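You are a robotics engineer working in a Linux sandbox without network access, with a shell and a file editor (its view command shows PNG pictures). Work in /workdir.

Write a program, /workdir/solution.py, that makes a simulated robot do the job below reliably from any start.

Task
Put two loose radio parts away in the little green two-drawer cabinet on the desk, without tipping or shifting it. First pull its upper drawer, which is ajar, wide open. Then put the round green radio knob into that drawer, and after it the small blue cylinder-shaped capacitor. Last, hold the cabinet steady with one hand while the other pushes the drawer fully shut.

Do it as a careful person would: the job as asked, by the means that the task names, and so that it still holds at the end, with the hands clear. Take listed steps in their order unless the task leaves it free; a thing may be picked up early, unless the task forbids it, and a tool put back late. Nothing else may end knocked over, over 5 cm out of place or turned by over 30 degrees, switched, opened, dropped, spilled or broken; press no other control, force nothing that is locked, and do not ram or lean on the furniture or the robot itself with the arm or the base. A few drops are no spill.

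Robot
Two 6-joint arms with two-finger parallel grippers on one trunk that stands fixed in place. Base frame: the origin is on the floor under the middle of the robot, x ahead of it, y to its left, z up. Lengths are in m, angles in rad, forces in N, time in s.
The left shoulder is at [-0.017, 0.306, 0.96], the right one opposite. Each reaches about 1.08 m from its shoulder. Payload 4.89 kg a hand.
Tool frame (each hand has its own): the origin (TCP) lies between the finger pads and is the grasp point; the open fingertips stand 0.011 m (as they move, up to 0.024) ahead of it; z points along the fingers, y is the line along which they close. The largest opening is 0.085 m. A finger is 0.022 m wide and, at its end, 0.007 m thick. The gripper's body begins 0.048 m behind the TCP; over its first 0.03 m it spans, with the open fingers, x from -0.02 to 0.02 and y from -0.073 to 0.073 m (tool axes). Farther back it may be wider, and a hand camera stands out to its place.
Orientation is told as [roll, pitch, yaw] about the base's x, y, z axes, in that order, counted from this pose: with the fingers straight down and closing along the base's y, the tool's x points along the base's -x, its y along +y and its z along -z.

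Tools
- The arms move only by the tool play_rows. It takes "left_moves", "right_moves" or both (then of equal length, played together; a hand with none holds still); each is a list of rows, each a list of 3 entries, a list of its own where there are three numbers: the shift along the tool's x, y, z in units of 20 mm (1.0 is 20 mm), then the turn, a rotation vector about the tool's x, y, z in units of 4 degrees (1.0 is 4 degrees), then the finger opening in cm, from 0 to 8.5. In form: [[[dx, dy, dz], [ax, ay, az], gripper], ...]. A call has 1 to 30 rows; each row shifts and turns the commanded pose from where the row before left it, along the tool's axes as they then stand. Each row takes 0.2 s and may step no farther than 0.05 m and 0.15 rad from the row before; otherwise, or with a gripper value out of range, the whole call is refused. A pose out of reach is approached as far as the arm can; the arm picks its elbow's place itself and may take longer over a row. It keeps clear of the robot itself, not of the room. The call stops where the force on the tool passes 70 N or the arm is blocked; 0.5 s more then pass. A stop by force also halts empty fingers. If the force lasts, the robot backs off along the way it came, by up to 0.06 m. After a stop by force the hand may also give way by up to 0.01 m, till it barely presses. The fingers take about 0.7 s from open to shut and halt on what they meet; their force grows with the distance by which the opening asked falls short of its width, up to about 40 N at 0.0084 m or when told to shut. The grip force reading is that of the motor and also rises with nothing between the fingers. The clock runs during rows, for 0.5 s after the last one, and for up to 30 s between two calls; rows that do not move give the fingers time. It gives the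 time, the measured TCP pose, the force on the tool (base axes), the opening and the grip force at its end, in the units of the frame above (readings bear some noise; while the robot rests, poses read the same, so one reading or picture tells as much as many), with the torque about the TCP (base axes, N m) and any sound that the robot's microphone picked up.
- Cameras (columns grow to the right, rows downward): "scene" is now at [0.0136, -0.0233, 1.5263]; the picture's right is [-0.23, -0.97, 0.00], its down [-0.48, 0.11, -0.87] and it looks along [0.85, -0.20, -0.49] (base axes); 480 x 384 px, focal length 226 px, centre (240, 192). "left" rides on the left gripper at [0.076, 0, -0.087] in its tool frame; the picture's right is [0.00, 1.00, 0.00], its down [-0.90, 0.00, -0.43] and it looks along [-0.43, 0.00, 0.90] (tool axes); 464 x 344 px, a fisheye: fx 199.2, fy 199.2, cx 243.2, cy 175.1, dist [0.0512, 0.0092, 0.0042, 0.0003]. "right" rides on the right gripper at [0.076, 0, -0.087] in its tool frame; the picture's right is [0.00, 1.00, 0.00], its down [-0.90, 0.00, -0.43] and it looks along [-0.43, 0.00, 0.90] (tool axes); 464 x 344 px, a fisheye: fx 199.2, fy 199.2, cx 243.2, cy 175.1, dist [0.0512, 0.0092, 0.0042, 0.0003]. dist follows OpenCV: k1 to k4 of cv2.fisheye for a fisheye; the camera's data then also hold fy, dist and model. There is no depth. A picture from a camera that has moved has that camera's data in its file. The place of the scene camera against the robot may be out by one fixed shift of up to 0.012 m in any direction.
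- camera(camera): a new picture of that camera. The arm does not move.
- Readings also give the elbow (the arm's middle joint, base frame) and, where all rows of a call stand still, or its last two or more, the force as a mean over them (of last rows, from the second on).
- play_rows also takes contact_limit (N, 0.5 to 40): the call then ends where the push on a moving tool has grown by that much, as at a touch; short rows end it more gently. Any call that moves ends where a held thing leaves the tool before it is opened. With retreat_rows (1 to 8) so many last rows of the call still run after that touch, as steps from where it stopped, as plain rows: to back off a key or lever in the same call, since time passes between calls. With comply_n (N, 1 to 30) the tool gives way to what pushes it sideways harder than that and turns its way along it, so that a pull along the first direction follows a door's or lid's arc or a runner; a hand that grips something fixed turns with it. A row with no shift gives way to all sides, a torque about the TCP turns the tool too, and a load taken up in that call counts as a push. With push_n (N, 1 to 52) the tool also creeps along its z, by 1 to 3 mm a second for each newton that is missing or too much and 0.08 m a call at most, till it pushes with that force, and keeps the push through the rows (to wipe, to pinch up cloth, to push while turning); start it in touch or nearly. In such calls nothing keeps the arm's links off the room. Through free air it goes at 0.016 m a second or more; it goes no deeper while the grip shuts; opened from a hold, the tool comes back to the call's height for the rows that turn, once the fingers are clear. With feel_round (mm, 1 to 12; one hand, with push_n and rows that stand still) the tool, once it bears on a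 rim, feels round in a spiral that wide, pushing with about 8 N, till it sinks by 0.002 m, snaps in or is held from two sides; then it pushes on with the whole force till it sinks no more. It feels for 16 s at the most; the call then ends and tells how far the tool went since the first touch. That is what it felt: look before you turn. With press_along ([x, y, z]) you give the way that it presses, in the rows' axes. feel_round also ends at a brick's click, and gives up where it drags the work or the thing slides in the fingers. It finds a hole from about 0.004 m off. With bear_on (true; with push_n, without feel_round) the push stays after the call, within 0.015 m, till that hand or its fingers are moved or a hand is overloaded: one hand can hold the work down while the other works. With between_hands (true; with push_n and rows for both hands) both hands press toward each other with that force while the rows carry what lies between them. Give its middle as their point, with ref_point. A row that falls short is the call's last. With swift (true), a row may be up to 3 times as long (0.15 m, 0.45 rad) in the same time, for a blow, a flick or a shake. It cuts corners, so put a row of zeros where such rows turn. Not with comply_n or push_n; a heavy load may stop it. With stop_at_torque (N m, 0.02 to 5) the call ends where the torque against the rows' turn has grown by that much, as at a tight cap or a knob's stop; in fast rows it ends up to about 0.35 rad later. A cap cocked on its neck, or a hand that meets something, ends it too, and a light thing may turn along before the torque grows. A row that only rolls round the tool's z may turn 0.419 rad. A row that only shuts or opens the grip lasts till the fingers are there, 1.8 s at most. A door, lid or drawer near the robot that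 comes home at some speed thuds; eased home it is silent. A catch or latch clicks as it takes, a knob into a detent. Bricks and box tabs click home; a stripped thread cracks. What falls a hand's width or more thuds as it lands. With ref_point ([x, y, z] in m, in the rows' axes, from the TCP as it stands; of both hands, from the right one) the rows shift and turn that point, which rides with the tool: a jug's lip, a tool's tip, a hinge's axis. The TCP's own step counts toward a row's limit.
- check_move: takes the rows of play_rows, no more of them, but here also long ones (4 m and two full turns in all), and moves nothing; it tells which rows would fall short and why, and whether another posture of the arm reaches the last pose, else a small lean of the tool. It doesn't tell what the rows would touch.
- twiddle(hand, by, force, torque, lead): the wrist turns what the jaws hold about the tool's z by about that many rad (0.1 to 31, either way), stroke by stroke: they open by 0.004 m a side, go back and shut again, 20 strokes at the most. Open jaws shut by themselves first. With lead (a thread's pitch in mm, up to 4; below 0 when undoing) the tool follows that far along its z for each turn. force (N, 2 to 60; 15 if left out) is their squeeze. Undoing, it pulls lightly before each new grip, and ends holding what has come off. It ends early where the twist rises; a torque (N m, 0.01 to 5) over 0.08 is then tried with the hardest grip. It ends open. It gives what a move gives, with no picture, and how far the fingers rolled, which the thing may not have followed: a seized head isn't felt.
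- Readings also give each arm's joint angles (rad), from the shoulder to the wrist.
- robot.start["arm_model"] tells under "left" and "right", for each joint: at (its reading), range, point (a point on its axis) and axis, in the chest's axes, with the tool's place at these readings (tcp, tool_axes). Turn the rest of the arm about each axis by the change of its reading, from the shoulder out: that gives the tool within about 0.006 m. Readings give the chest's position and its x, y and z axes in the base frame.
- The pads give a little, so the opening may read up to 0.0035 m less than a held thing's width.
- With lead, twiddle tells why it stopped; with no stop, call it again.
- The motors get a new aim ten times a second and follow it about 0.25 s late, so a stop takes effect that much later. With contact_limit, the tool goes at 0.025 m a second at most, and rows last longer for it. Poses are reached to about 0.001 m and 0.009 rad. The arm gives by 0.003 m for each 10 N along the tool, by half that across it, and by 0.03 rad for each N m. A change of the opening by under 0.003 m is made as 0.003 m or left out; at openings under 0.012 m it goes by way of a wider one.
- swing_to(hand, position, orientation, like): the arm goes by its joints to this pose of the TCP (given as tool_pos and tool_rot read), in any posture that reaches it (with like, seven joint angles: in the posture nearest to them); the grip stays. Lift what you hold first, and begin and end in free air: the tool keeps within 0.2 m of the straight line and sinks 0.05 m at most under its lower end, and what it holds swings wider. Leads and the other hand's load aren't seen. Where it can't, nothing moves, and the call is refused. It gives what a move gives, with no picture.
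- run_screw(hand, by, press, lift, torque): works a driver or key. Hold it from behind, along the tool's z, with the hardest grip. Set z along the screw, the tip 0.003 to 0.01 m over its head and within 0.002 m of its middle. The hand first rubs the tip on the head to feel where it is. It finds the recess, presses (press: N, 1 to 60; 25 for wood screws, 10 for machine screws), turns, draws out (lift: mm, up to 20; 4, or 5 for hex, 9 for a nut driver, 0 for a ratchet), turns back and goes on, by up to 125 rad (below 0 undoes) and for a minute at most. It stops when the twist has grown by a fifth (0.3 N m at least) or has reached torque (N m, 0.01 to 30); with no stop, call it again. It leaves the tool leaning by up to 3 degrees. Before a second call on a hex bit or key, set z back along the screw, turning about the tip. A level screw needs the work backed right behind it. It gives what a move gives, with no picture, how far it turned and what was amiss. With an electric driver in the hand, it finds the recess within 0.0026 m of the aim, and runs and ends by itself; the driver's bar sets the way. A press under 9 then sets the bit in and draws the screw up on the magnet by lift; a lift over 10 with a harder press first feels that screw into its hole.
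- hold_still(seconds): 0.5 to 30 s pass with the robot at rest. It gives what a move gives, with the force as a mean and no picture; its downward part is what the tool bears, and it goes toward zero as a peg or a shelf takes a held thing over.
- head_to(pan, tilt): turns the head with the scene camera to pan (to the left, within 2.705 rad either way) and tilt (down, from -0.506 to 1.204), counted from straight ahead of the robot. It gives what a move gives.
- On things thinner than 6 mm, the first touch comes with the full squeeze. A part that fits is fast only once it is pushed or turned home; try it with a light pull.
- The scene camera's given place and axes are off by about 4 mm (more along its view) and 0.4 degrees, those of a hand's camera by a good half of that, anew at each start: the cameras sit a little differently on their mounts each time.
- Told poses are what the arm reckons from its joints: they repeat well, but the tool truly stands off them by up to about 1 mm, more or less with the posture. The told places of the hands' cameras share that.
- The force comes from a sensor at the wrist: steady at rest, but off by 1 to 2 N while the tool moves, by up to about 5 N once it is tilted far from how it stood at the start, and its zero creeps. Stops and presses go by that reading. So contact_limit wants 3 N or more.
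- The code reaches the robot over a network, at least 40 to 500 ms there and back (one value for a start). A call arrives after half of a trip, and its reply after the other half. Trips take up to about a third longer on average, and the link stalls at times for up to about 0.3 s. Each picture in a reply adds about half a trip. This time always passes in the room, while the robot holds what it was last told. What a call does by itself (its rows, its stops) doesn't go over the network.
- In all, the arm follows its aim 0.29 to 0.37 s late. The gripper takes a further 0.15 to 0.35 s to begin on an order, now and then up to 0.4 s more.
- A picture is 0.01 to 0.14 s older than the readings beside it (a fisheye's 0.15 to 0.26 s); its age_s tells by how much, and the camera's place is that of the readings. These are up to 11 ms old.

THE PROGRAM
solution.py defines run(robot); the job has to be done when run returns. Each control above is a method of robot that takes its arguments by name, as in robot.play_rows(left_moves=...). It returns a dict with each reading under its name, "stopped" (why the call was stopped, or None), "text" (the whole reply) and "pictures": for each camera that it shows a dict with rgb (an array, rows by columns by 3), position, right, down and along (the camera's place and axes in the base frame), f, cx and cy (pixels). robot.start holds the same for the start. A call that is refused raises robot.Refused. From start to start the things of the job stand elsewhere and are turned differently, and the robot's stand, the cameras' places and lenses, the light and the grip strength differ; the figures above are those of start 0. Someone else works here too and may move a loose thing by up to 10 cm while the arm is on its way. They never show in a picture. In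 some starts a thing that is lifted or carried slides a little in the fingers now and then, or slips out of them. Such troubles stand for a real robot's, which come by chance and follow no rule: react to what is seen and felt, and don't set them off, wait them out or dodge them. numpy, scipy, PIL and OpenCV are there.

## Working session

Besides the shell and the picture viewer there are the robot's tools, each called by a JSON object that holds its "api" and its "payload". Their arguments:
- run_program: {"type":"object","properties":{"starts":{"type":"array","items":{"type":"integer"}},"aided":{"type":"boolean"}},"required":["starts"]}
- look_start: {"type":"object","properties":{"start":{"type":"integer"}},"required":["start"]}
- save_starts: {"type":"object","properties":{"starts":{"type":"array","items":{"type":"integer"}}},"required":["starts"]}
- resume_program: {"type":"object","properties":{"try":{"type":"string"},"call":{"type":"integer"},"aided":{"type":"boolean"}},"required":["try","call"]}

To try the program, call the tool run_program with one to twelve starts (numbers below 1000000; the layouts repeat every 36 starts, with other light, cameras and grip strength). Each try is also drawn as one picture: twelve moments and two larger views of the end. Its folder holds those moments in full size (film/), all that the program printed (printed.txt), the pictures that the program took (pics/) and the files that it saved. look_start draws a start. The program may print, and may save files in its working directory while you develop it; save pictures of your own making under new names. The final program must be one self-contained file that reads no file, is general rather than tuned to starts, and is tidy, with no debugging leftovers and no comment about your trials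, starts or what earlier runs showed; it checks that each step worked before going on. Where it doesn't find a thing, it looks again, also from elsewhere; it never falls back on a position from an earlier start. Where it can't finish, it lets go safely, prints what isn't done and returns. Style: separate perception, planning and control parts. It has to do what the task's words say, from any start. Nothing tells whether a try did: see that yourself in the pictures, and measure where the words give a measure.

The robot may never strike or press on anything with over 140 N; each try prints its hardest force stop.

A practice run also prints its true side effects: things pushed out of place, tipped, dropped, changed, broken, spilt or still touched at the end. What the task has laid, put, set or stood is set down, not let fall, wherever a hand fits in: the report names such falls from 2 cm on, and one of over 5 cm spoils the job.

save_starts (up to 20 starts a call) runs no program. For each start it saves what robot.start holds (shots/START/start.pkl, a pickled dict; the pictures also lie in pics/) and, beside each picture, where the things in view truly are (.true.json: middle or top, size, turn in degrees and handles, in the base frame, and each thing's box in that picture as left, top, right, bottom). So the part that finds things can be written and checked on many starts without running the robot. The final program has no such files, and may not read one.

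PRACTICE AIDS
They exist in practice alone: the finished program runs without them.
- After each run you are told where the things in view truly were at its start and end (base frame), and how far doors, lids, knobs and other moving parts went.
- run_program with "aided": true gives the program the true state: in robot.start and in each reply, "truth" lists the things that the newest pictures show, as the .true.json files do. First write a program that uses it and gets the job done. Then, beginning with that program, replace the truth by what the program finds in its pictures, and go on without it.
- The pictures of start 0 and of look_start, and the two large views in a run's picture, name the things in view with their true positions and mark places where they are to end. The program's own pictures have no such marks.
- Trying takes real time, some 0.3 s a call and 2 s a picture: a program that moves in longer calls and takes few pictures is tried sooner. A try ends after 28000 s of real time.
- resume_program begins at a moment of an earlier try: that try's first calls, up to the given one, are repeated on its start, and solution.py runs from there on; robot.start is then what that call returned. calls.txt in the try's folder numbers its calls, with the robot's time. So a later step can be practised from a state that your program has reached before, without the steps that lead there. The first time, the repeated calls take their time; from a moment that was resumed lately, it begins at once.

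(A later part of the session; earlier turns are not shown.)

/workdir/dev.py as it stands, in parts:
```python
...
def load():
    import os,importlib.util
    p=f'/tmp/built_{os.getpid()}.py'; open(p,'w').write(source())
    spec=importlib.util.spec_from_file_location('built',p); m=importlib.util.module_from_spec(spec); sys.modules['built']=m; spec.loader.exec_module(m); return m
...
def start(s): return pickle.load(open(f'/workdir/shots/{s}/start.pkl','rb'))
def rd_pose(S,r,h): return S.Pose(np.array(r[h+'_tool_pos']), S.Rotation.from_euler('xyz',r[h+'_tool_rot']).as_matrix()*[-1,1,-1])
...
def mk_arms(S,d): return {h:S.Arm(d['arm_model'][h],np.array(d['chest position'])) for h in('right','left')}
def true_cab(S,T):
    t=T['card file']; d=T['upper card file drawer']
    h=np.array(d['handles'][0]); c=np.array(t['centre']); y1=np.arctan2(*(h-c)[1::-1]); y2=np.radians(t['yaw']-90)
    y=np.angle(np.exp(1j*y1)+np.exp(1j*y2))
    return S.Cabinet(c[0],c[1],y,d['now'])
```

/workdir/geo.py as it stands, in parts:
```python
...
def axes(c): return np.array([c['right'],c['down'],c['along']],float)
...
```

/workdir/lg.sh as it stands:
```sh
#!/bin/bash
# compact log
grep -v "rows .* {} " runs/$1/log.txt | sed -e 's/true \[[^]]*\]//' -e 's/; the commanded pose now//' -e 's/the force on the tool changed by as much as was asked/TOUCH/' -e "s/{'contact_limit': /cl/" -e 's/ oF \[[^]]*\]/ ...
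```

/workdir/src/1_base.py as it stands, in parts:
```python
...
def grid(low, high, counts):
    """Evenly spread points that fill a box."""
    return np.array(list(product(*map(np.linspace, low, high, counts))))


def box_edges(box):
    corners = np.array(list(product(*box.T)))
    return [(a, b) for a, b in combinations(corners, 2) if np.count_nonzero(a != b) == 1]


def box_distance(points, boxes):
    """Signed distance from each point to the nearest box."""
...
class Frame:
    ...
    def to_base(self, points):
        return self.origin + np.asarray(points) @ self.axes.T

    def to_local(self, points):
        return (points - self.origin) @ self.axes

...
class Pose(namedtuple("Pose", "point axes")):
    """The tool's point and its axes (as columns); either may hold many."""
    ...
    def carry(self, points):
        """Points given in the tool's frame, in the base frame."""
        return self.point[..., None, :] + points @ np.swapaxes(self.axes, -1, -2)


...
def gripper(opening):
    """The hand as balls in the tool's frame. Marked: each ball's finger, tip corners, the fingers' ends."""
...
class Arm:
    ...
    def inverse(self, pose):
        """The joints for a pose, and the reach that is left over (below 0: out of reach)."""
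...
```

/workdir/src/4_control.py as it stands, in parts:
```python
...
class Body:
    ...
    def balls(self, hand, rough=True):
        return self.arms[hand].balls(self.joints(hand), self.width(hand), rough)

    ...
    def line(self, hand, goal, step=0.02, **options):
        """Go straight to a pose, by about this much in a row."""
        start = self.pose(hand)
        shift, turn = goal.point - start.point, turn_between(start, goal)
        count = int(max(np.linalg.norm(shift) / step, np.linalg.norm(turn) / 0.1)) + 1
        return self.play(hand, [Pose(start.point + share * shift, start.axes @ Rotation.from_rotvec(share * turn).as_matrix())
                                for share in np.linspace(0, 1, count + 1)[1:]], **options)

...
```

View /workdir/runs/010_start18/film.png

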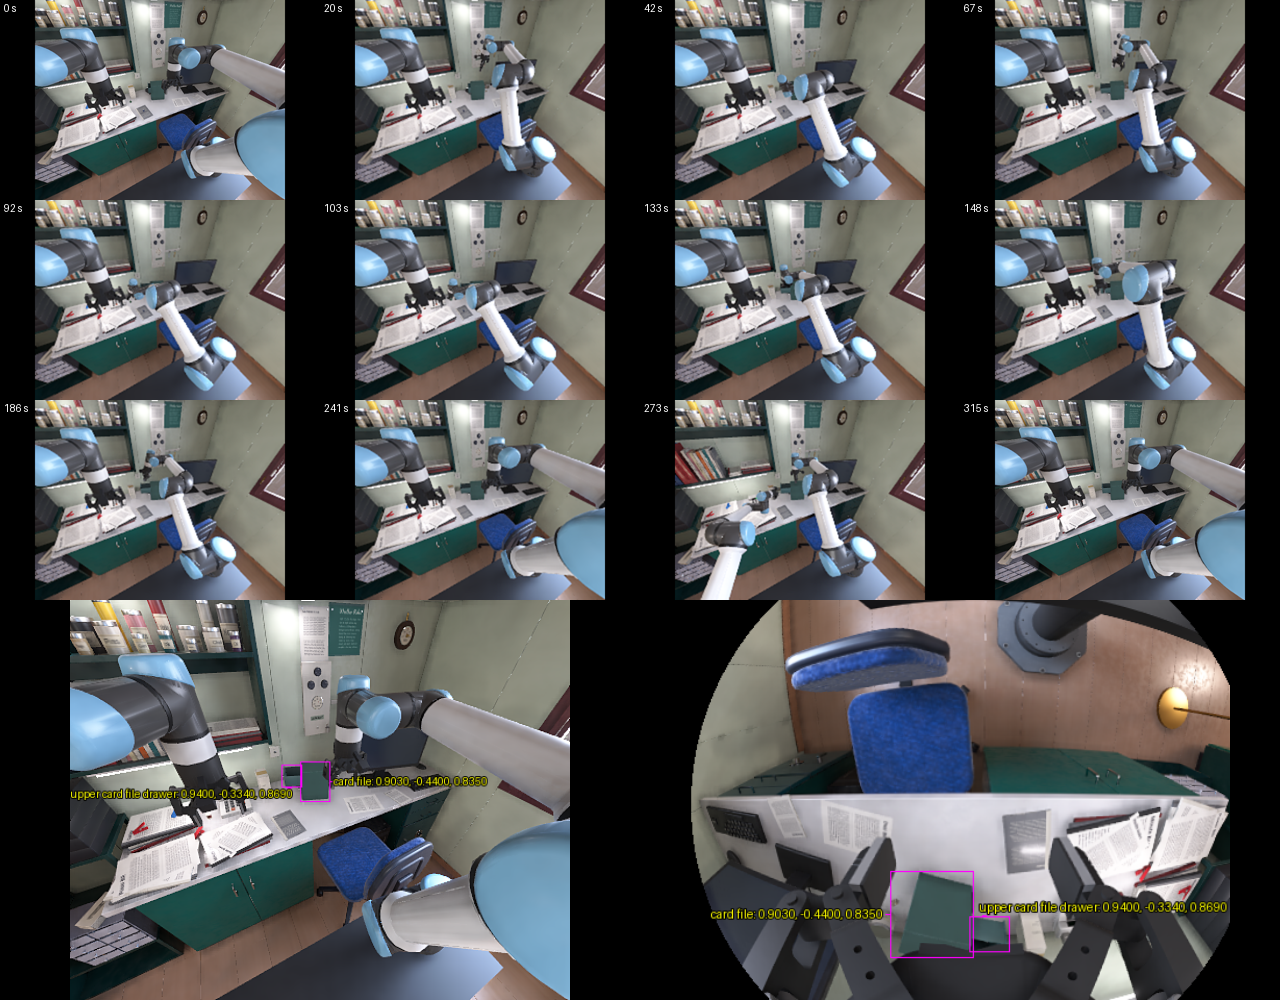

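```bash
cd /workdir; python - <<'E'
import dev,pickle,numpy as np
S=dev.load()
sh=pickle.load(open('runs/010_start18/shots.pkl','rb')); s=sh[16]
cab=dev.true_cab(S,sh[15]['truth']); print(cab.state, s['cab'])
p=dev.rd_pose(S,s['reading'],'left'); print('axes in cab',cab.axes.T@p.axes)
g=S.gripper(0.06)
for pt in ([0.8954,-0.198,0.8878],[0.8578,-0.3075,0.8888]):
    q=S.Pose(np.array(pt),p.axes); b=cab.to_local(q.carry(g.centres)); print(b[g.corner&(g.side>0)].round(4))
E
for s in 1 29 13 15; do echo == $s; ./lg.sh 010_start$s | awk '/>> pull_drawer/,/>> measure/' | grep "rows\|fit_cab\|!!"; ./lg.sh 010_start$s | awk '/>> push_drawer/,0' | grep "rows\|fit_cab [12]\|!!\|Push\|Hold" | tail -14; done
```

```text
[ 0.903  -0.44    1.241   0.1072] [ 0.9029 -0.4406  1.242   0.1074]
axes in cab [[ 0.9252 -0.0946 -0.3674]
 [-0.37   -0.4391 -0.8187]
 [-0.0839  0.8934 -0.4413]]
[[0.2073 0.0608 0.173 ]
 [0.2264 0.0532 0.1712]
 [0.2068 0.0584 0.178 ]
 [0.2258 0.0507 0.1762]]
[[0.0915 0.0609 0.174 ]
 [0.1106 0.0533 0.1722]
 [0.091  0.0585 0.179 ]
 [0.1101 0.0508 0.1772]]
== 1
  46.9    fit_cab 1 0.97 err [-0.7  0.3 -0.1  0.1] 
  46.9      rows right 4 cl6.0} [0.7245, -0.3704, 0.9654] F [0.05, 0.24, 0.34] w 0.0  
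  49.4      rows right 14 cl3.5} [0.7246, -0.3703, 0.9589] F [0.1, 0.2, 0.6] w 0.0 stopped in row 11 (right hand): TOUCH  
  52.1      rows right 10 {'push_n': 22.0, 'bear_on': True} [0.7245, -0.3703, 0.9589] F [-6.05, 0.65, 19.42] w 0.0  
  54.9    fit_cab 1 0.85 err [-3.9 -0.  -0.  -0.1] 
  54.9      rows left 4 cl6.0} [0.7666, -0.2105, 0.9803] F [0.11, -0.57, -0.67] w 0.0451  
  58.1      rows left 5 cl6.0} [0.7688, -0.216, 0.9304] F [-0.01, -0.17, -0.37] w 0.0451  
  61.3      rows left 30 cl22} [0.7913, -0.1335, 0.9305] F [-2.8, -3.6, 1.4] w 0.0464  
  68.1      rows left 4 cl22} [0.7931, -0.1275, 0.9308] F [0.49, -4.74, 0.49] w 0.0459  
 312.9    fit_cab 1 0.97 err [ 0.5 -0.4 -0.1  2.2] 
 312.9      rows right 4 cl6.0} [0.7332, -0.3304, 0.9656] F [-0.49, -0.36, 0.22] w 0.0  
 315.5      rows right 15 cl3.5} [0.7333, -0.3295, 0.9588] F [-0.9, -0.3, 0.8] w 0.0 stopped in row 11 (right hand): TOUCH  
 318.3      rows right 10 {'push_n': 22.0, 'bear_on': True} [0.7333, -0.3295, 0.9588] F [-4.35, -1.01, 19.54] w 0.0  
 321.1    fit_cab 1 0.78 err [ 2.6  2.4 -0.2 -4.3] 
 321.1      rows left 6 cl6.0} [0.814, -0.1149, 0.9317] F [0.34, -0.76, 0.6] w 0.0  
 326.1      rows left 30 cl22} [0.7768, -0.2234, 0.9322] F [2.6, 2.2, -1.3] w 0.0  
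 332.9      rows left 3 cl22} [0.7755, -0.2276, 0.9324] F [3.47, 2.4, -0.34] w 0.0  
 334.2      rows left 28 cl4.5} [0.7721, -0.2342, 0.9327] F [1.9, 1.0, -0.7] w 0.0 stopped in row 26 (left hand): TOUCH l 
 354.1    fit_cab 1 0.96 err [ 0.4 -0.1 -0.  -0.6] 
 354.1    fit_cab 1 0.96 err [ 0.4 -0.1 -0.  -0.6] 
 360.1    fit_cab 1 0.99 err [ 0.2 -0.4 -0.  -0.5] 
 360.1    fit_cab 1 1.00 err [ 0.2 -0.4 -0.  -0.5] 
 360.1    fit_cab 2 0.96 err [ 0.3 -0.3 -0.1 -0.4] 
== 29
 106.9    fit_cab 1 0.85 err [ 0.9 -0.5 -0.   4.3] 
 106.9      rows right 4 cl6.0} [0.8159, -0.4197, 0.9657] F [-0.03, 0.17, 0.14] w 0.0  
 110.3      rows right 15 cl3.5} [0.8147, -0.42, 0.9593] F [-0.5, 0.4, 0.6] w 0.0 stopped in row 11 (right hand): TOUCH  
 113.5      rows right 10 {'push_n': 22.0, 'bear_on': True} [0.8146, -0.42, 0.9593] F [-3.77, 0.03, 19.2] w 0.0  
 116.6    fit_cab 1 0.89 err [ 0.4  1.8 -0.1 -0. ] 
 116.6      rows left 4 cl6.0} [0.8285, -0.2409, 0.9794] F [1.25, 1.66, 0.22] w 0.0451  
 120.8      rows left 5 cl6.0} [0.8525, -0.2597, 0.9331] F [1.34, 1.79, -0.11] w 0.0451  
 124.4      rows left 30 cl22} [0.8913, -0.182, 0.9351] F [-1.6, -2.0, -1.3] w 0.046  
 131.5      rows left 4 cl22} [0.8938, -0.1766, 0.9352] F [-1.0, -1.88, -0.43] w 0.0464  
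 415.4      rows right 4 cl6.0} [0.8374, -0.3843, 0.9659] F [-0.8, -0.45, -0.64] w 0.0  
 418.9      rows right 15 cl3.5} [0.837, -0.3845, 0.9592] F [-0.8, -0.8, 0.1] w 0.0 stopped in row 10 (right hand): TOUCH  
 421.9      rows right 10 {'push_n': 22.0, 'bear_on': True} [0.837, -0.3845, 0.9591] F [-6.95, -0.34, 19.34] w 0.0  
 425.0    fit_cab 1 0.81 err [-2.2  0.5  0.3  1.6] 
 425.0      rows left 6 cl6.0} [0.9195, -0.1703, 0.9249] F [1.19, 2.45, -0.49] w 0.0  
 430.8      rows left 3 cl6.0} [0.9182, -0.1688, 0.9244] F [1.47, 2.52, -0.72] w 0.0  
 432.4      rows left 30 cl22} [0.8645, -0.2699, 0.9249] F [4.9, 5.0, -0.4] w 0.0  
 439.5      rows left 3 cl22} [0.863, -0.2728, 0.9251] F [4.68, 5.34, -0.61] w 0.0  
 441.2      rows left 30 cl4.5} [0.8578, -0.2818, 0.9252] F [3.8, 3.7, -1.5] w 0.0 stopped in row 30 (left hand): TOUCH l 
 466.6    fit_cab 1 1.00 err [ 2.  -0.3  0.  -1.5] 
 466.6    fit_cab 1 1.00 err [ 2.  -0.3  0.  -1.4] 
 473.4    fit_cab 1 0.92 err [ 1.6 -0.1  0.1 -0.8] 
 473.4    fit_cab 1 0.86 err [ 1.6 -0.1  0.1 -0.3] 
 473.4    fit_cab 2 0.92 err [ 1.8 -0.2  0.  -1.1] 
== 13
  52.0    fit_cab 1 0.99 err [-0.8  1.   0.2  0.3] 
  52.0      rows right 4 cl6.0} [0.8296, -0.3607, 0.9661] F [-0.34, 0.11, -0.03] w 0.0  
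  54.5      rows right 15 cl3.5} [0.8303, -0.3597, 0.9603] F [-0.7, 0.0, 0.5] w 0.0 stopped in row 9 (right hand): TOUCH l 
  57.0      rows right 10 {'push_n': 22.0, 'bear_on': True} [0.8302, -0.3598, 0.9603] F [-3.1, -0.35, 19.38] w 0.0  
  59.7    fit_cab 1 0.65 err [ 3.   0.9 -0.4 -3.9] 
  59.7      rows left 4 cl6.0} [0.6856, -0.2569, 0.9803] F [1.36, -0.68, -0.3] w 0.0452  
  63.1      rows left 5 cl6.0} [0.6989, -0.2736, 0.9278] F [1.07, -0.83, -0.36] w 0.0452  
  66.4      rows left 30 cl22} [0.6258, -0.2229, 0.9295] F [4.4, -4.0, 0.1] w 0.046  
  73.2      rows left 4 cl22} [0.6209, -0.2196, 0.9296] F [3.76, -3.17, -0.54] w 0.046  
 283.4    fit_cab 1 0.93 err [-0.4  0.7  0.5 -1.3] 
 283.4      rows right 4 cl6.0} [0.8006, -0.3322, 0.9658] F [-0.19, 0.64, 0.17] w 0.0  
 286.0      rows right 15 cl3.5} [0.8003, -0.332, 0.9598] F [-0.1, 0.8, 0.7] w 0.0 stopped in row 10 (right hand): TOUCH  
 288.6      rows right 10 {'push_n': 22.0, 'bear_on': True} [0.8004, -0.3319, 0.9599] F [-3.45, 0.27, 19.29] w 0.0  
 291.3    fit_cab 1 0.69 err [ 5.7  0.5 -0.5 -6.9] 
 291.3      rows left 6 cl6.0} [0.6231, -0.1873, 0.9259] F [2.08, -1.75, -0.62] w 0.0  
 295.4      rows left 30 cl22} [0.7216, -0.2529, 0.9258] F [-0.9, 2.4, -1.1] w 0.0  
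 302.2      rows left 2 cl22} [0.7216, -0.2529, 0.9258] F [-0.77, 1.95, -1.3] w 0.0  
 303.4      rows left 27 cl4.5} [0.727, -0.2568, 0.9257] F [-0.7, 1.0, -1.9] w 0.0 stopped in row 21 (left hand): TOUCH l 
 327.4    fit_cab 1 0.86 err [-0.4  0.3  0.1 -0.5] 
 327.4    fit_cab 1 0.86 err [-0.4  0.3  0.1 -0.5] 
 333.1    fit_cab 1 0.92 err [-0.3  0.9  0.1 -1.2] 
 333.1    fit_cab 1 0.92 err [-0.3  0.9  0.1 -1.2] 
 333.1    fit_cab 2 0.92 err [-0.4  0.6  0.1 -1.1] 
== 15
 180.2    fit_cab 1 0.82 err [-3.7  0.4 -0.6  3.3] 
 180.2      rows left 4 cl6.0} [0.7032, -0.3958, 0.9638] F [-0.68, -0.27, -1.51] w 0.0  
 182.9      rows left 15 cl3.5} [0.7034, -0.3956, 0.9553] F [-0.2, -0.8, -0.2] w 0.0 stopped in row 13 (left hand): TOUCH l 
 186.2      rows left 10 {'push_n': 22.0, 'bear_on': True} [0.703, -0.3952, 0.9549] F [-0.81, -0.25, 17.49] w 0.0  
 189.0    fit_cab 1 0.85 err [-2.8  0.5 -0.7  2.5] 
 189.0      rows right 3 cl6.0} [0.8492, -0.3253, 0.9793] F [0.37, -0.43, -0.11] w 0.0451  
 192.1      rows right 4 cl6.0} [0.849, -0.3226, 0.9423] F [0.77, -0.27, -0.02] w 0.0451  
 194.8      rows right 30 cl22} [0.9233, -0.2785, 0.9417] F [-4.4, -2.2, 0.8] w 0.0455  
 201.6      rows right 4 cl22} [0.9288, -0.2754, 0.9418] F [-4.03, -2.56, 0.98] w 0.0455  
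 384.7    fit_cab 1 0.85 err [-1.8  2.1 -0.5  0.1] 
 384.7      rows left 4 cl6.0} [0.6901, -0.3853, 0.9654] F [-0.57, -0.42, -1.9] w 0.0  
 387.8      rows left 15 cl3.5} [0.6905, -0.3853, 0.9577] F [0.0, -1.1, -0.8] w 0.0 stopped in row 13 (left hand): TOUCH l 
 390.9      rows left 10 {'push_n': 22.0, 'bear_on': True} [0.6901, -0.3848, 0.9574] F [-1.54, 0.53, 17.51] w 0.0  
 393.8    fit_cab 1 0.85 err [-2.   1.5 -0.3 -0.1] 
 393.8      rows right 6 cl6.0} [0.9467, -0.2874, 0.9315] F [-0.08, -0.2, -0.11] w 0.0  
 398.8      rows right 30 cl22} [0.8455, -0.3461, 0.9316] F [4.3, 2.0, 0.1] w 0.0  
 405.6      rows right 3 cl22} [0.8419, -0.3477, 0.9323] F [4.23, 1.9, -1.01] w 0.0  
 407.0      rows right 30 cl4.5} [0.8359, -0.3516, 0.932] F [1.5, 0.9, -0.1] w 0.0 stopped in row 24 (right hand): TOUCH  
 433.2    fit_cab 1 0.86 err [ 1.   0.8 -0.4 -0.5] 
 433.2    fit_cab 1 0.86 err [ 1.   0.8 -0.4 -0.5] 
 439.0    fit_cab 1 0.88 err [ 0.1  0.6 -0.3  0.3] 
 439.0    fit_cab 1 0.89 err [ 0.1  0.6 -0.3  0.3] 
 439.0    fit_cab 2 0.86 err [ 0.8  0.7 -0.4 -0.3] 
```

```bash
cd /workdir; for s in 1 29 13 15; do echo == $s; grep "fit_cab\|>> p\|>> set\|>> hold\|!!" runs/010_start$s/log.txt | awk '{ if ($0 ~ /true/) { match($0,/true \[[^]]*\]/); t=substr($0,RSTART,RLENGTH); if (t!=p) print $1,t; p=t } else print $1,$2,$3,$4,$5,$6,$7 }' | cut -c1-70 | paste -sd'|' | fold -w 220; done;  ./lg.sh 010_start1 | awk '/>> set_down/,/>> sight/' | grep -v "plan .* Look\|put 0" | head -20; ./lg.sh 010_start1 | grep -B14 "has been moved" | head -40
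```

```text
== 1
6.9 true [ 0.732  -0.334   1.2909  0.025 ]|26.9 >> pull_drawer (real 54)  |46.9 >> hold_cabinet (real 94)  |82.5 true [ 0.732  -0.334   1.2917  0.1089]|94.4 >> pick_up (real 205)  |128.5 !! pick_up the knob is not|138.8 
>> pick_up (real 298)  |188.5 >> set_down (real 388)  |216.4 >> pick_up (real 448)  |251.0 true [ 0.734  -0.334   1.2426  0.1088]|260.3 !! confirm_cabinet the cabinet has been|266.5 >> set_down (real 554)  |292.1 >> push
_drawer (real 608)  |312.9 >> hold_cabinet (real 650)  |354.1 true [ 0.734  -0.334   1.2441  0.    ]
== 29
6.8 true [ 0.831  -0.387   1.1299  0.025 ]|28.4 >> pick_up (real 88)  |69.3 !! inspect the knob is no|69.3 !! pick_up the knob is no|83.3 >> pull_drawer (real 189)  |106.9 >> hold_cabinet (real 237)  |149.7 true [ 0.831 
 -0.387   1.1316  0.1105]|161.6 >> pick_up (real 359)  |213.9 true [ 0.833  -0.388   1.0839  0.1105]|224.6 !! confirm_cabinet the cabinet has been|235.2 >> set_down (real 515)  |265.5 >> pick_up (real 577)  |304.1 !! pic
k_up the capacitor is not|312.2 >> pick_up (real 667)  |355.9 >> set_down (real 758)  |387.6 >> push_drawer (real 830)  |415.4 >> hold_cabinet (real 888)  |466.6 true [ 0.833  -0.388   1.0833  0.    ]
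== 13
6.8 true [ 0.806  -0.334   2.5509  0.025 ]|27.6 >> pull_drawer (real 62)  |52.0 >> hold_cabinet (real 114)  |91.6 true [ 0.806  -0.334   2.5502  0.1094]|104.6 >> pick_up (real 238)  |160.5 >> set_down (real 350)  |187.7 
>> pick_up (real 403)  |232.4 >> set_down (real 492)  |260.3 >> push_drawer (real 550)  |283.4 >> hold_cabinet (real 600)  |327.4 true [ 0.806  -0.334   2.5509  0.    ]
== 15
6.7 true [ 0.752  -0.398   0.5264  0.025 ]|31.2 >> pick_up (real 87)  |66.5 !! pick_up the fingers met something|78.0 >> pick_up (real 182)  |121.0 >> set_aside (real 260)  |129.8 >> set_down (real 284)  |156.6 >> pull_d
rawer (real 338)  |180.2 true [ 0.752  -0.398   0.5407  0.0249]|180.2 >> hold_cabinet (real 387)  |220.2 true [ 0.752  -0.398   0.5375  0.1125]|231.5 >> pick_up (real 494)  |268.3 >> set_down (real 562)  |297.6 >> pick_u
p (real 622)  |335.2 >> set_down (real 702)  |359.9 >> push_drawer (real 756)  |384.7 >> hold_cabinet (real 811)  |433.2 true [ 0.752 -0.398  0.539  0.   ]
 188.5 >> set_down (real 388)
 188.5      rows right 3 cl6.0} [0.7667, -0.2072, 0.9996] F [1.08, 0.26, 0.54] w 0.0175  
 190.1      rows right 29 cl6.0} [0.7557, -0.216, 0.8939] F [1.21, 0.03, 0.58] w 0.0175  
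 196.7      rows right 29 cl3.5} [0.7545, -0.218, 0.8812] F [1.1, 0.1, 1.6] w 0.0175 stopped in row 20 (right hand): TOUCH  
 209.1 >> sight knob (real 431)
 266.5 >> set_down (real 554)
 266.5      rows right 28 cl6.0} [0.7832, -0.1957, 0.897] F [-0.76, -0.22, 0.35] w 0.0175  
 273.2      rows right 30 cl3.5} [0.7831, -0.1946, 0.8867] F [-0.6, -0.2, 0.5] w 0.0175 stopped in row 16 (right hand): TOUCH  
 284.5 >> sight capacitor (real 591)
 246.9    plan right SetDown c0.3 m1.67 [-0.817 -0.128 -0.226  0.137 -0.013  0.607]
 251.0 >> confirm_cabinet (real 512)
 251.0   picture 18 right
 251.0    fit_cab 1 0.57 err [-0.3  0.5  2.5  2. ] 
 251.0 >> measure_cabinet (real 513)
 251.0    plan right Look c0.0 m2.74 [ 0.951 -0.042  0.208  0.28 ]
 254.4   picture 19 right
 254.4    fit_cab 1 0.77 err [-0.2  0.2  0.5  1.8] 
 254.4    fit_cab 1 0.90 err [-0.2  0.1  0.1  2.6] 
 254.4    plan right Look c0.0 m3.93 [-0.914 -0.012  0.239  0.28 ]
 260.3   picture 20 right
 260.3    fit_cab 1 0.85 err [-0.  -0.2  0.1  2. ] 
 260.3    fit_cab 1 0.85 err [ 0.  -0.2  0.1  1.9] 
 260.3    fit_cab 2 0.86 err [-0.1  0.   0.   2.1] 
 260.3 !! confirm_cabinet the cabinet has been moved
```

```bash
cd /workdir; python - <<'E'
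import dev,pickle,numpy as np
S=dev.load()
for r in (1,29,15):
    sh=pickle.load(open(f'runs/010_start{r}/shots.pkl','rb')); p=None
    for i,s in enumerate(sh):
        c=dev.true_cab(S,s['truth']).state
        if p is None or abs(c[2]-p[2])>.008: print(r,i,s['reading']['time_s'],c,s['who'], 'prev',sh[i-1]['reading']['time_s'])
        p=c
E
awk '$1>208 && $1<252' runs/010_start1/log.txt | cut -c1-150; echo;  awk '$1>155 && $1<215' runs/010_start29/log.txt | cut -c1-150; head -c 600 runs/010_start1/calls.txt
```

```text
1 0 6.9 [ 0.732  -0.334   1.2909  0.025 ] ['study_cabinet', 'g', 'measure_cabinet', 'look'] prev 360.1
1 18 251.0 [ 0.734  -0.334   1.2426  0.1088] ['put_away', 'approach', 'g', 'confirm_cabinet'] prev 231.2
29 0 6.8 [ 0.831  -0.387   1.1299  0.025 ] ['study_cabinet', 'g', 'measure_cabinet', 'look'] prev 473.4
29 12 213.9 [ 0.833  -0.388   1.0839  0.1105] ['put_away', 'approach', 'g', 'confirm_cabinet'] prev 185.0
15 0 6.7 [ 0.752  -0.398   0.5264  0.025 ] ['study_cabinet', 'g', 'measure_cabinet', 'look'] prev 439.0
15 6 78.0 [ 0.752  -0.398   0.5407  0.0249] ['find', 'g', 'sight', 'look'] prev 62.3
 209.1 >> sight knob (real 431)
 209.1    plan right Look c0.1 m3.60 [-1.062 -0.119 -0.166  0.28 ]
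 209.1      rows right 7 {} [0.7558, -0.1909, 1.038] F [0.39, 0.08, -0.19] oF [0.0, 0.4, 0.1] w 0.0853  
 211.5   picture 15 right
 211.5    put 0.76 knob [ 0.7474 -0.224   0.8545] up err [ 1.4 -4.  -2.5] tilt 105
 211.5 >> find capacitor (real 437)
 211.5 >> sight capacitor (real 437)
 211.5    plan right Look c0.2 m4.04 [ 0.25  -0.    -0.179  0.336]
 211.5      rows right 18 {} [0.6817, -0.1644, 0.983] F [-0.23, 0.0, -0.08] oF [0.4, 0.2, 0.4] w 0.0853  
 216.4   picture 16 right
 216.4    put 0.95 capacitor [ 0.7279 -0.1529  0.749 ] up err [-2.1 -2.9 -6. ] tilt 0
 216.4    plan right Grasp c0.3 m2.07 [-0.131 -0.    -0.439 -0.     0.997  0.064]
 216.4    plan left Grasp c0.3 m2.25 [-0.164  0.    -0.446  0.     1.     0.093]
 216.4 >> pick_up (real 448)
 216.4      rows right 10 {} [0.6956, -0.1479, 0.9933] F [-0.42, 0.4, -0.37] oF [0.5, 0.1, 0.4] w 0.0543  
 221.8      rows right 11 {'contact_limit': 6.0} [0.6944, -0.1485, 0.8299] F [-0.22, 0.67, 0.45] oF [0.3, 0.1, 0.4] w 0.0543  
 229.4      rows right 3 {'contact_limit': 6.0} [0.7014, -0.1502, 0.8174] F [-0.68, 0.66, 0.49] oF [0.4, 0.0, 0.2] w 0.0543  
 231.2 >> inspect (real 470)
 231.2   picture 17 right
 231.2    fit_part 2 0.80 capacitor [ 0.73   -0.151   0.7554] up err [ 0.  -1.   0.4] tilt 0
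 231.2    put 1.00 capacitor [ 0.73   -0.151   0.7554] up err [ 0.  -1.   0.4] tilt 0
 231.2      rows right 3 {'contact_limit': 6.0} [0.7093, -0.1481, 0.8095] F [-0.42, 0.76, 0.38] oF [0.6, 0.1, 0.6] w 0.0543  
 233.1      rows right 14 {'contact_limit': 6.0} [0.7239, -0.15, 0.7785] F [-1.7, 1.29, 1.19] oF [0.5, -0.1, 0.3] w 0.0543  
 236.7      rows right 8 {} [0.7244, -0.1502, 0.7786] F [-1.8, 1.08, 0.53] oF [0.4, -0.1, 0.6] w 0.0175  
 239.6      rows right 3 {} [0.7095, -0.1476, 0.8089] F [-0.1, 0.4, -0.8] oF [0.3, 0.2, 0.2] w 0.0175  
 241.0      rows right 2 {} [0.7018, -0.1508, 0.8177] F [0.2, 1.1, -0.1] oF [0.4, 0.3, 0.1] w 0.0175  
 242.2      rows right 2 {} [0.6941, -0.1485, 0.8297] F [-0.2, 0.4, -0.7] oF [0.0, 0.2, 0.2] w 0.0175  
 243.3      rows right 14 {} [0.6948, -0.1478, 0.9932] F [-0.6, 0.9, -0.5] oF [0.3, 0.0, 0.4] w 0.0175  
 246.9    plan right SetDown c0.3 m1.67 [-0.817 -0.128 -0.226  0.137 -0.013  0.607]
 246.9      rows right 11 {} [0.7633, -0.2039, 0.9981] F [-0.95, 0.53, -0.06] oF [0.4, -0.3, 0.3] w 0.0175  
 251.0 >> confirm_cabinet (real 512)
 251.0   picture 18 right
 251.0    fit_cab 1 0.57 err [-0.3  0.5  2.5  2. ] true [ 0.734  -0.334   1.2426  0.1088]
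 251.0 >> measure_cabinet (real 513)
 251.0    plan right Look c0.0 m2.74 [ 0.951 -0.042  0.208  0.28 ]
 251.0      rows right 11 {} [0.7683, -0.2386, 1.1133] F [0.36, 0.34, 0.08] oF [0.4, -0.3, 0.2] w 0.0175  

 156.3   picture 9 right
 156.3    fit_cab 1 0.85 err [ 0.2 -0.1 -0.5  1.5] true [ 0.831  -0.387   1.1316  0.1105]
 156.3    fit_cab 1 0.85 err [ 0.2 -0.1 -0.5  1.5] true [ 0.831  -0.387   1.1316  0.1105]
 156.3    fit_cab 2 0.85 err [ 0.2 -0.2 -0.5  1. ] true [ 0.831  -0.387   1.1316  0.1105]
 156.3    put 0.72 capacitor [ 0.727  -0.2026  0.749 ] up err [-3.  -2.6 -6. ] tilt 0
 156.3    put 0.72 capacitor [ 0.7286 -0.2022  0.749 ] up err [-1.4 -2.2 -6. ] tilt 0
 156.3 >> find knob (real 348)
 156.3 >> sight knob (real 348)
 156.3    plan right Look c0.3 m3.98 [-0.427 -0.003 -0.31   0.353]
 156.3      rows right 13 {} [0.8034, -0.2113, 0.9838] F [0.87, -0.14, -0.41] oF [0.1, -0.3, -0.1] w 0.0853  
 161.6   picture 10 right
 161.6    put 0.92 knob [ 0.8816 -0.2471  0.7435] up err [-2.4  0.9  0.5] tilt 0
 161.6    plan right Grasp c1.0 m1.42 [-0.588 -0.    -0.836 -0.     0.984  0.1  ]
 161.6    plan left Grasp c1.1 m1.42 [-0.589 -0.    -0.835 -0.     0.987  0.209]
 161.6 >> pick_up (real 359)
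 161.6      rows right 14 {} [0.8119, -0.2009, 0.9921] F [2.31, -0.01, 0.14] oF [0.4, -0.3, 0.0] w 0.0544  
 172.0      rows right 10 {'contact_limit': 6.0} [0.8137, -0.2016, 0.8333] F [2.03, -0.13, 0.37] oF [0.4, 0.1, 0.1] w 0.0544  
 179.8      rows right 3 {'contact_limit': 6.0} [0.8122, -0.2008, 0.8338] F [2.39, 0.18, 0.14] oF [0.4, -0.4, 0.1] w 0.0544  
 181.5      rows right 5 {'contact_limit': 6.0} [0.8432, -0.2212, 0.8] F [2.25, 0.69, 0.06] oF [0.5, -0.2, 0.0] w 0.0544  
 185.0 >> inspect (real 398)
 185.0   picture 11 right
 185.0    fit_part 2 0.82 knob [ 0.886  -0.2498  0.7435] up err [ 2.  -1.8  0.5] tilt 0
 185.0    put 1.00 knob [ 0.886  -0.2498  0.7435] up err [ 2.  -1.8  0.5] tilt 0
 185.0      rows right 3 {'contact_limit': 6.0} [0.8561, -0.2306, 0.7899] F [2.0, 0.21, 0.24] oF [0.2, 0.1, 0.3] w 0.0544  
 188.1      rows right 14 {'contact_limit': 6.0} [0.8778, -0.2427, 0.7659] F [1.22, 1.01, 0.77] oF [0.2, 0.2, 0.4] w 0.0544  
 192.0      rows right 8 {} [0.8778, -0.2427, 0.7659] F [1.97, 0.56, 0.32] oF [0.5, 0.0, 0.0] w 0.0216  
 195.2      rows right 3 {} [0.856, -0.2308, 0.7892] F [2.6, -0.1, -0.5] oF [0.2, -0.4, 0.3] w 0.0216  
 196.9      rows right 2 {} [0.8428, -0.2213, 0.8006] F [2.8, 0.0, -0.9] oF [0.5, -0.4, 0.3] w 0.0216  
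 198.4      rows right 5 {} [0.812, -0.2013, 0.8336] F [2.4, 0.6, -0.3] oF [0.2, -0.4, 0.2] w 0.0216  
 200.4      rows right 14 {} [0.8119, -0.2003, 0.992] F [1.9, 0.7, -0.8] oF [0.4, -0.3, 0.2] w 0.0216  
 204.3    plan right SetDown c1.8 m1.19 [-0.664  0.309 -0.181  0.157  0.019  0.399]
 204.3      rows right 23 {} [0.8886, -0.2589, 1.0015] F [-0.17, -0.54, -2.21] oF [0.3, 0.0, 0.1] w 0.0204  
 213.9 >> confirm_cabinet (real 460)
 213.9   picture 12 right
 213.9    fit_cab 1 0.44 err [-1.3  3.   0.3  1.2] true [ 0.833  -0.388   1.0839  0.1105]
 213.9 >> measure_cabinet (real 462)
 213.9    plan right Look c0.1 m2.43 [ 0.783 -0.051  0.013  0.28 ]
 213.9      rows right 10 {} [0.8569, -0.3221, 1.1189] F [-0.7, 0.15, -1.31] oF [0.3, -0.5, 0.2] w 0.0204  
1 6.9 s play_rows
2 7.0 s camera
3 13.8 s play_rows
4 13.9 s camera
5 20.0 s play_rows
6 20.0 s camera
7 26.9 s play_rows
8 26.9 s camera
9 38.9 s play_rows
10 43.3 s play_rows
11 46.9 s play_rows
12 46.9 s camera
13 49.4 s play_rows
14 52.1 s play_rows
15 54.9 s play_rows
16 54.9 s camera
17 58.1 s play_rows
18 61.3 s play_rows
19 68.1 s play_rows
20 69.7 s play_rows
21 70.6 s play_rows
22 72.8 s play_rows
23 73.8 s play_rows
24 75.1 s play_rows
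25 79.5 s play_rows
26 82.5 s play_rows
27 82.6 s camera
28 88.5 s play_rows
29 88.6 s camera
30 94.4 s play_rows
31 94.5 s camera
32 100.1 s play_ro
```

```bash
cd /workdir; cat > t_near.py <<'E'
import dev,pickle,numpy as np,sys
S=dev.load(); arms=dev.mk_arms(S,dev.start(0))
def near(run,i,pt,hand='right',op=0.054):
    sh=pickle.load(open(f'runs/{run}/shots.pkl','rb')); s=sh[i]
    cab=dev.true_cab(S,s['truth']); p=dev.rd_pose(S,s['reading'],hand); q=S.Pose(np.array(pt),p.axes)
    j,_=arms[hand].inverse(q); c,r=arms[hand].balls(j,op); d=S.box_distance(cab.to_local(c),cab.boxes)-r
    print(run,'joints',j, 'cab',cab.state)
    for k in np.argsort(d)[:6]: print('  ball',k,'r',r[k],'gap %.4f'%d[k],'tool',(c[k]-q.point)@q.axes,'cab',cab.to_local(c[k]))
    # cabinet corners in tool frame
    pts=np.concatenate([S.grid(*b,(12,12,12)) for b in cab.boxes]); t=(cab.to_base(pts)-q.point)@q.axes
    rad=np.hypot(t[:,0],t[:,1])
    for z0 in np.arange(-0.30,-0.04,0.02):
        m=(t[:,2]>z0)&(t[:,2]<=z0+.02)
        if m.any(): k=np.flatnonzero(m)[rad[m].argmin()]; print('   z %.2f nearest'%z0,t[k].round(3),'rad %.3f'%rad[k],'cab',pts[k].round(3))
if __name__=='__main__':
    near('010_start1',17,[0.7239,-0.15,0.7785]); near('010_start29',11,[0.8778,-0.2427,0.7659])
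E
python t_near.py; grep -n "" runs/010_start15/log.txt | awk -F: '$1>18 && $1<48' | cut -c1-190
```

```text
010_start1 joints [0.2523 0.7473 1.7529 2.9099 1.7301 0.3501] cab [ 0.732  -0.334   1.2917  0.1089]
  ball 158 r 0.04 gap 0.0076 tool [-0.   0.  -0.1] cab [0.1684 0.1004 0.1341]
  ball 149 r 0.007 gap 0.0087 tool [-0.013   0.0239 -0.0505] cab [0.1968 0.0716 0.0948]
  ball 89 r 0.007 gap 0.0105 tool [-0.013  -0.0238 -0.0505] cab [0.1496 0.0645 0.0948]
  ball 151 r 0.007 gap 0.0108 tool [-0.013   0.0185 -0.0638] cab [0.1907 0.0763 0.1068]
  ball 79 r 0.0065 gap 0.0111 tool [-0.0075 -0.0587 -0.0619] cab [0.1137 0.0691 0.1028]
  ball 77 r 0.0065 gap 0.0115 tool [-0.0075 -0.0572 -0.0541] cab [0.1157 0.066  0.0957]
   z -0.16 nearest [-0.052 -0.093 -0.148] rad 0.107 cab [0.08 0.06 0.2 ]
   z -0.14 nearest [-0.059  0.016 -0.121] rad 0.061 cab [0.191 0.058 0.178]
   z -0.12 nearest [-0.054 -0.007 -0.102] rad 0.054 cab [0.169 0.052 0.159]
   z -0.10 nearest [-0.044 -0.007 -0.081] rad 0.044 cab [0.169 0.052 0.135]
   z -0.08 nearest [-0.031  0.016 -0.06 ] rad 0.035 cab [0.191 0.058 0.111]
   z -0.06 nearest [-0.027  0.016 -0.053] rad 0.032 cab [0.191 0.058 0.103]
010_start29 joints [0.2061 1.0749 1.3467 3.0776 2.1278 0.6   ] cab [ 0.831  -0.387   1.1316  0.1105]
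  ball 158 r 0.04 gap 0.0011 tool [-0.   0.  -0.1] cab [0.1616 0.0922 0.0982]
  ball 77 r 0.0065 gap 0.0082 tool [-0.0075 -0.0572 -0.0541] cab [0.0992 0.0621 0.0729]
  ball 75 r 0.0065 gap 0.0084 tool [-0.0075 -0.0556 -0.0463] cab [0.0999 0.0561 0.0676]
  ball 73 r 0.0065 gap 0.0091 tool [-0.0075 -0.0541 -0.0384] cab [0.1006 0.0502 0.0624]
  ball 69 r 0.0065 gap 0.0097 tool [-0.0075 -0.0525 -0.0306] cab [0.1012 0.0442 0.0571]
  ball 71 r 0.0065 gap 0.0097 tool [-0.0075 -0.0525 -0.0306] cab [0.1012 0.0442 0.0571]
   z -0.16 nearest [-0.091  0.035 -0.144] rad 0.098 cab [0.192 0.058 0.195]
   z -0.14 nearest [-0.066  0.035 -0.121] rad 0.075 cab [0.192 0.058 0.162]
   z -0.12 nearest [-0.058  0.014 -0.1  ] rad 0.059 cab [0.17  0.052 0.141]
   z -0.10 nearest [-0.035  0.014 -0.08 ] rad 0.038 cab [0.17  0.052 0.111]
   z -0.08 nearest [-0.034  0.003 -0.076] rad 0.034 cab [0.159 0.052 0.107]
   z -0.06 nearest [-0.048 -0.016 -0.06 ] rad 0.051 cab [0.137 0.033 0.107]
19:  19.8    fit_cab 1 0.85 err [ 0.7  2.8  0.2 -0.1] true [ 0.752  -0.398   0.5264  0.025 ]
20:  19.8    fit_cab 3 0.90 err [0.2 0.6 0.1 1. ] true [ 0.752  -0.398   0.5264  0.025 ] [ 1.6  1.5 -3.1  0.5 -1.2 -0. ]
21:  19.8    put 0.67 capacitor [ 0.7285 -0.1493  0.749 ] up err [-1.5  0.7 -6. ] tilt 0
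22:  19.8    put 0.68 capacitor [ 0.7275 -0.1508  0.749 ] up err [-2.5 -0.8 -6. ] tilt 0
23:  19.8 >> find knob (real 44)
24:  19.8 >> search_on knob (real 44)
25:  19.8    plan right Look c0.2 m5.19 [ 0.014 -0.003 -0.181  0.341]
26:  19.8      rows right 26 {} [0.732, -0.181, 0.9839] F [-0.27, -0.4, -0.52] oF [0.0, -0.5, 0.2] w 0.0851  
27:  27.1   picture 3 right
28:  27.1    put 0.75 knob [ 0.884  -0.3468  0.7435] up err [-3.   0.2  0.5] tilt 0
29:  27.1    put 0.70 capacitor [ 0.7252 -0.1512  0.749 ] up err [-4.8 -1.2 -6. ] tilt 0
30:  27.1 >> sight knob (real 58)
31:  27.1    plan right Look c0.2 m3.02 [-0.94   0.    -0.176  0.342]
32:  27.1      rows right 14 {} [0.8547, -0.308, 0.9834] F [-0.38, 0.2, 0.13] oF [-0.2, -0.4, 0.3] w 0.0851  
33:  31.2   picture 4 right
34:  31.2    put 0.75 knob [ 0.8862 -0.3435  0.7435] up err [-0.8  3.5  0.5] tilt 0
35:  31.2    plan right Grasp c63.2 m-0.92 [ 1.847 -0.15   1.3    0.008  0.92   0.182]
36:  31.2    plan left Grasp c397.0 m-10.29 [ 2.085 -0.132  1.004  0.008  0.13   0.104]
37:  31.2    plan right Grasp c2.9 m0.98 [-2.123  0.083 -0.325 -0.003  0.283  0.11 ]
38:  31.2    plan left Grasp c389.7 m-10.46 [ 2.061 -0.15   1.012  0.008  1.     0.219]
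39:  31.2 >> pick_up (real 87)
40:  31.2      rows right 16 {} [0.8921, -0.3274, 0.9968] F [-0.64, 0.86, 1.44] oF [-0.3, -0.3, 0.1] w 0.0542  
41:  52.8      rows right 8 {'contact_limit': 6.0} [0.8919, -0.3276, 0.879] F [-0.2, 0.44, 1.57] oF [-0.2, -0.4, 0.2] w 0.0539  
42:  58.7      rows right 6 {'contact_limit': 6.0} [0.8906, -0.3326, 0.8192] F [-0.13, 0.62, 1.45] oF [-0.1, -0.5, 0.0] w 0.0539  
43:  62.3 >> inspect (real 136)
44:  62.3   picture 5 right
45:  62.3    fit_part 2 0.83 knob [ 0.8864 -0.3461  0.7437] up err [-0.6  0.9  0.7] tilt 0
46:  62.3    put 1.00 knob [ 0.8864 -0.3461  0.7437] up err [-0.6  0.9  0.7] tilt 0
47:  62.3      rows right 3 {'contact_limit': 6.0} [0.8898, -0.337, 0.8035] F [-0.17, 0.7, 1.57] oF [-0.1, -0.3, 0.0] w 0.0539  
```

```bash
cd /workdir; python - <<'E'
import dev,pickle,numpy as np,cv2
S=dev.load(); arms=dev.mk_arms(S,dev.start(0))
ims=[]
for run,i,pt,pn in (('010_start1',17,[0.7239,-0.15,0.7785],[0.7093, -0.1481, 0.8095]),('010_start29',11,[0.8778,-0.2427,0.7659],[0.8561, -0.2306, 0.7899])):
    sh=pickle.load(open(f'runs/{run}/shots.pkl','rb')); s=sh[i]
    p=dev.rd_pose(S,s['reading'],'right'); q=S.Pose(np.array(pt),p.axes)
    j,_=arms['right'].inverse(q); c,r=arms['right'].balls(j,.054); c=(c-q.point)@q.axes
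    row=[]
    for a,b in((0,2),(1,2),(0,1)):
        im=np.full((450,450,3),255,np.uint8); f=lambda t:(int(225+t[a]*1300),int((100 if b==2 else 225)-t[b]*1300))
        for cc,rr in zip(c,r): cv2.circle(im,f(cc),int(rr*1300),(170,170,170),1)
        for col,k in(((0,0,255),i),((0,150,0),i+1)):
            cab=dev.true_cab(S,sh[k]['truth'])
            for box in cab.boxes:
                for e in S.box_edges(box):
                    t=(cab.to_base(np.array(e))-q.point)@q.axes; cv2.line(im,f(t[0]),f(t[1]),col,1)
        row.append(im)
    ims.append(np.hstack(row))
    pts=np.concatenate([S.grid(*b,(14,14,14)) for b in cab.boxes]); t=(cab.to_base(pts)-q.point)@q.axes; rad=np.hypot(t[:,0],t[:,1])
    for z0 in np.arange(-0.20,-0.02,0.01):
        m=(t[:,2]>z0)&(t[:,2]<=z0+.01)
        if m.any(): k=np.flatnonzero(m)[rad[m].argmin()]; print('   z %.2f nearest'%z0,t[k].round(3),'rad %.3f'%rad[k],'cab',pts[k].round(3))
cv2.imwrite('v/a.png',np.vstack(ims))
E
ls runs/010_start1/film
```

```text
   z -0.16 nearest [-0.047 -0.151 -0.151] rad 0.158 cab [0.018 0.06  0.2  ]
   z -0.15 nearest [-0.058 -0.091 -0.146] rad 0.108 cab [0.08 0.06 0.2 ]
   z -0.14 nearest [-0.077  0.017 -0.131] rad 0.079 cab [0.191 0.058 0.195]
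   z -0.13 nearest [-0.074  0.017 -0.125] rad 0.076 cab [0.191 0.058 0.188]
   z -0.12 nearest [-0.066 -0.02  -0.111] rad 0.069 cab [0.154 0.052 0.172]
   z -0.11 nearest [-0.064 -0.011 -0.101] rad 0.065 cab [0.163 0.052 0.162]
   z -0.10 nearest [-0.059 -0.011 -0.092] rad 0.060 cab [0.163 0.052 0.152]
   z -0.09 nearest [-0.055 -0.011 -0.082] rad 0.056 cab [0.163 0.052 0.141]
   z -0.08 nearest [-0.051 -0.011 -0.073] rad 0.052 cab [0.163 0.052 0.131]
   z -0.07 nearest [-0.043 -0.02  -0.06 ] rad 0.047 cab [0.154 0.052 0.116]
   z -0.06 nearest [-0.04  -0.011 -0.051] rad 0.042 cab [0.163 0.052 0.107]
   z -0.05 nearest [-0.038  0.017 -0.048] rad 0.042 cab [0.191 0.058 0.103]
   z -0.04 nearest [-0.062  0.012 -0.037] rad 0.063 cab [0.191 0.032 0.103]
   z -0.03 nearest [-0.078  0.009 -0.029] rad 0.078 cab [0.191 0.014 0.103]
   z -0.14 nearest [-0.093  0.04  -0.131] rad 0.101 cab [0.192 0.058 0.188]
   z -0.13 nearest [-0.083  0.04  -0.122] rad 0.092 cab [0.192 0.058 0.174]
   z -0.12 nearest [-0.072  0.04  -0.112] rad 0.082 cab [0.192 0.058 0.16 ]
   z -0.11 nearest [-0.062  0.04  -0.102] rad 0.073 cab [0.192 0.058 0.145]
   z -0.10 nearest [-0.061  0.022 -0.09 ] rad 0.064 cab [0.174 0.052 0.136]
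   z -0.09 nearest [-0.054  0.003 -0.082] rad 0.054 cab [0.155 0.052 0.126]
   z -0.08 nearest [-0.041  0.003 -0.07 ] rad 0.041 cab [0.155 0.052 0.109]
   z -0.07 nearest [-0.04   0.003 -0.069] rad 0.040 cab [0.155 0.052 0.107]
   z -0.06 nearest [-0.051  0.005 -0.057] rad 0.051 cab [0.155 0.036 0.107]
   z -0.05 nearest [-0.057 -0.013 -0.05 ] rad 0.059 cab [0.136 0.028 0.107]
   z -0.04 nearest [-0.001 -0.067 -0.033] rad 0.067 cab [0.085 0.058 0.054]
   z -0.03 nearest [-0.002 -0.066 -0.021] rad 0.066 cab [0.085 0.05  0.047]
00_0s.png
01_20s.png
02_47s.png
03_68s.png
04_88s.png
05_110s.png
06_153s.png
07_189s.png
08_229s.png
09_277s.png
10_326s.png
11_364s.png
```

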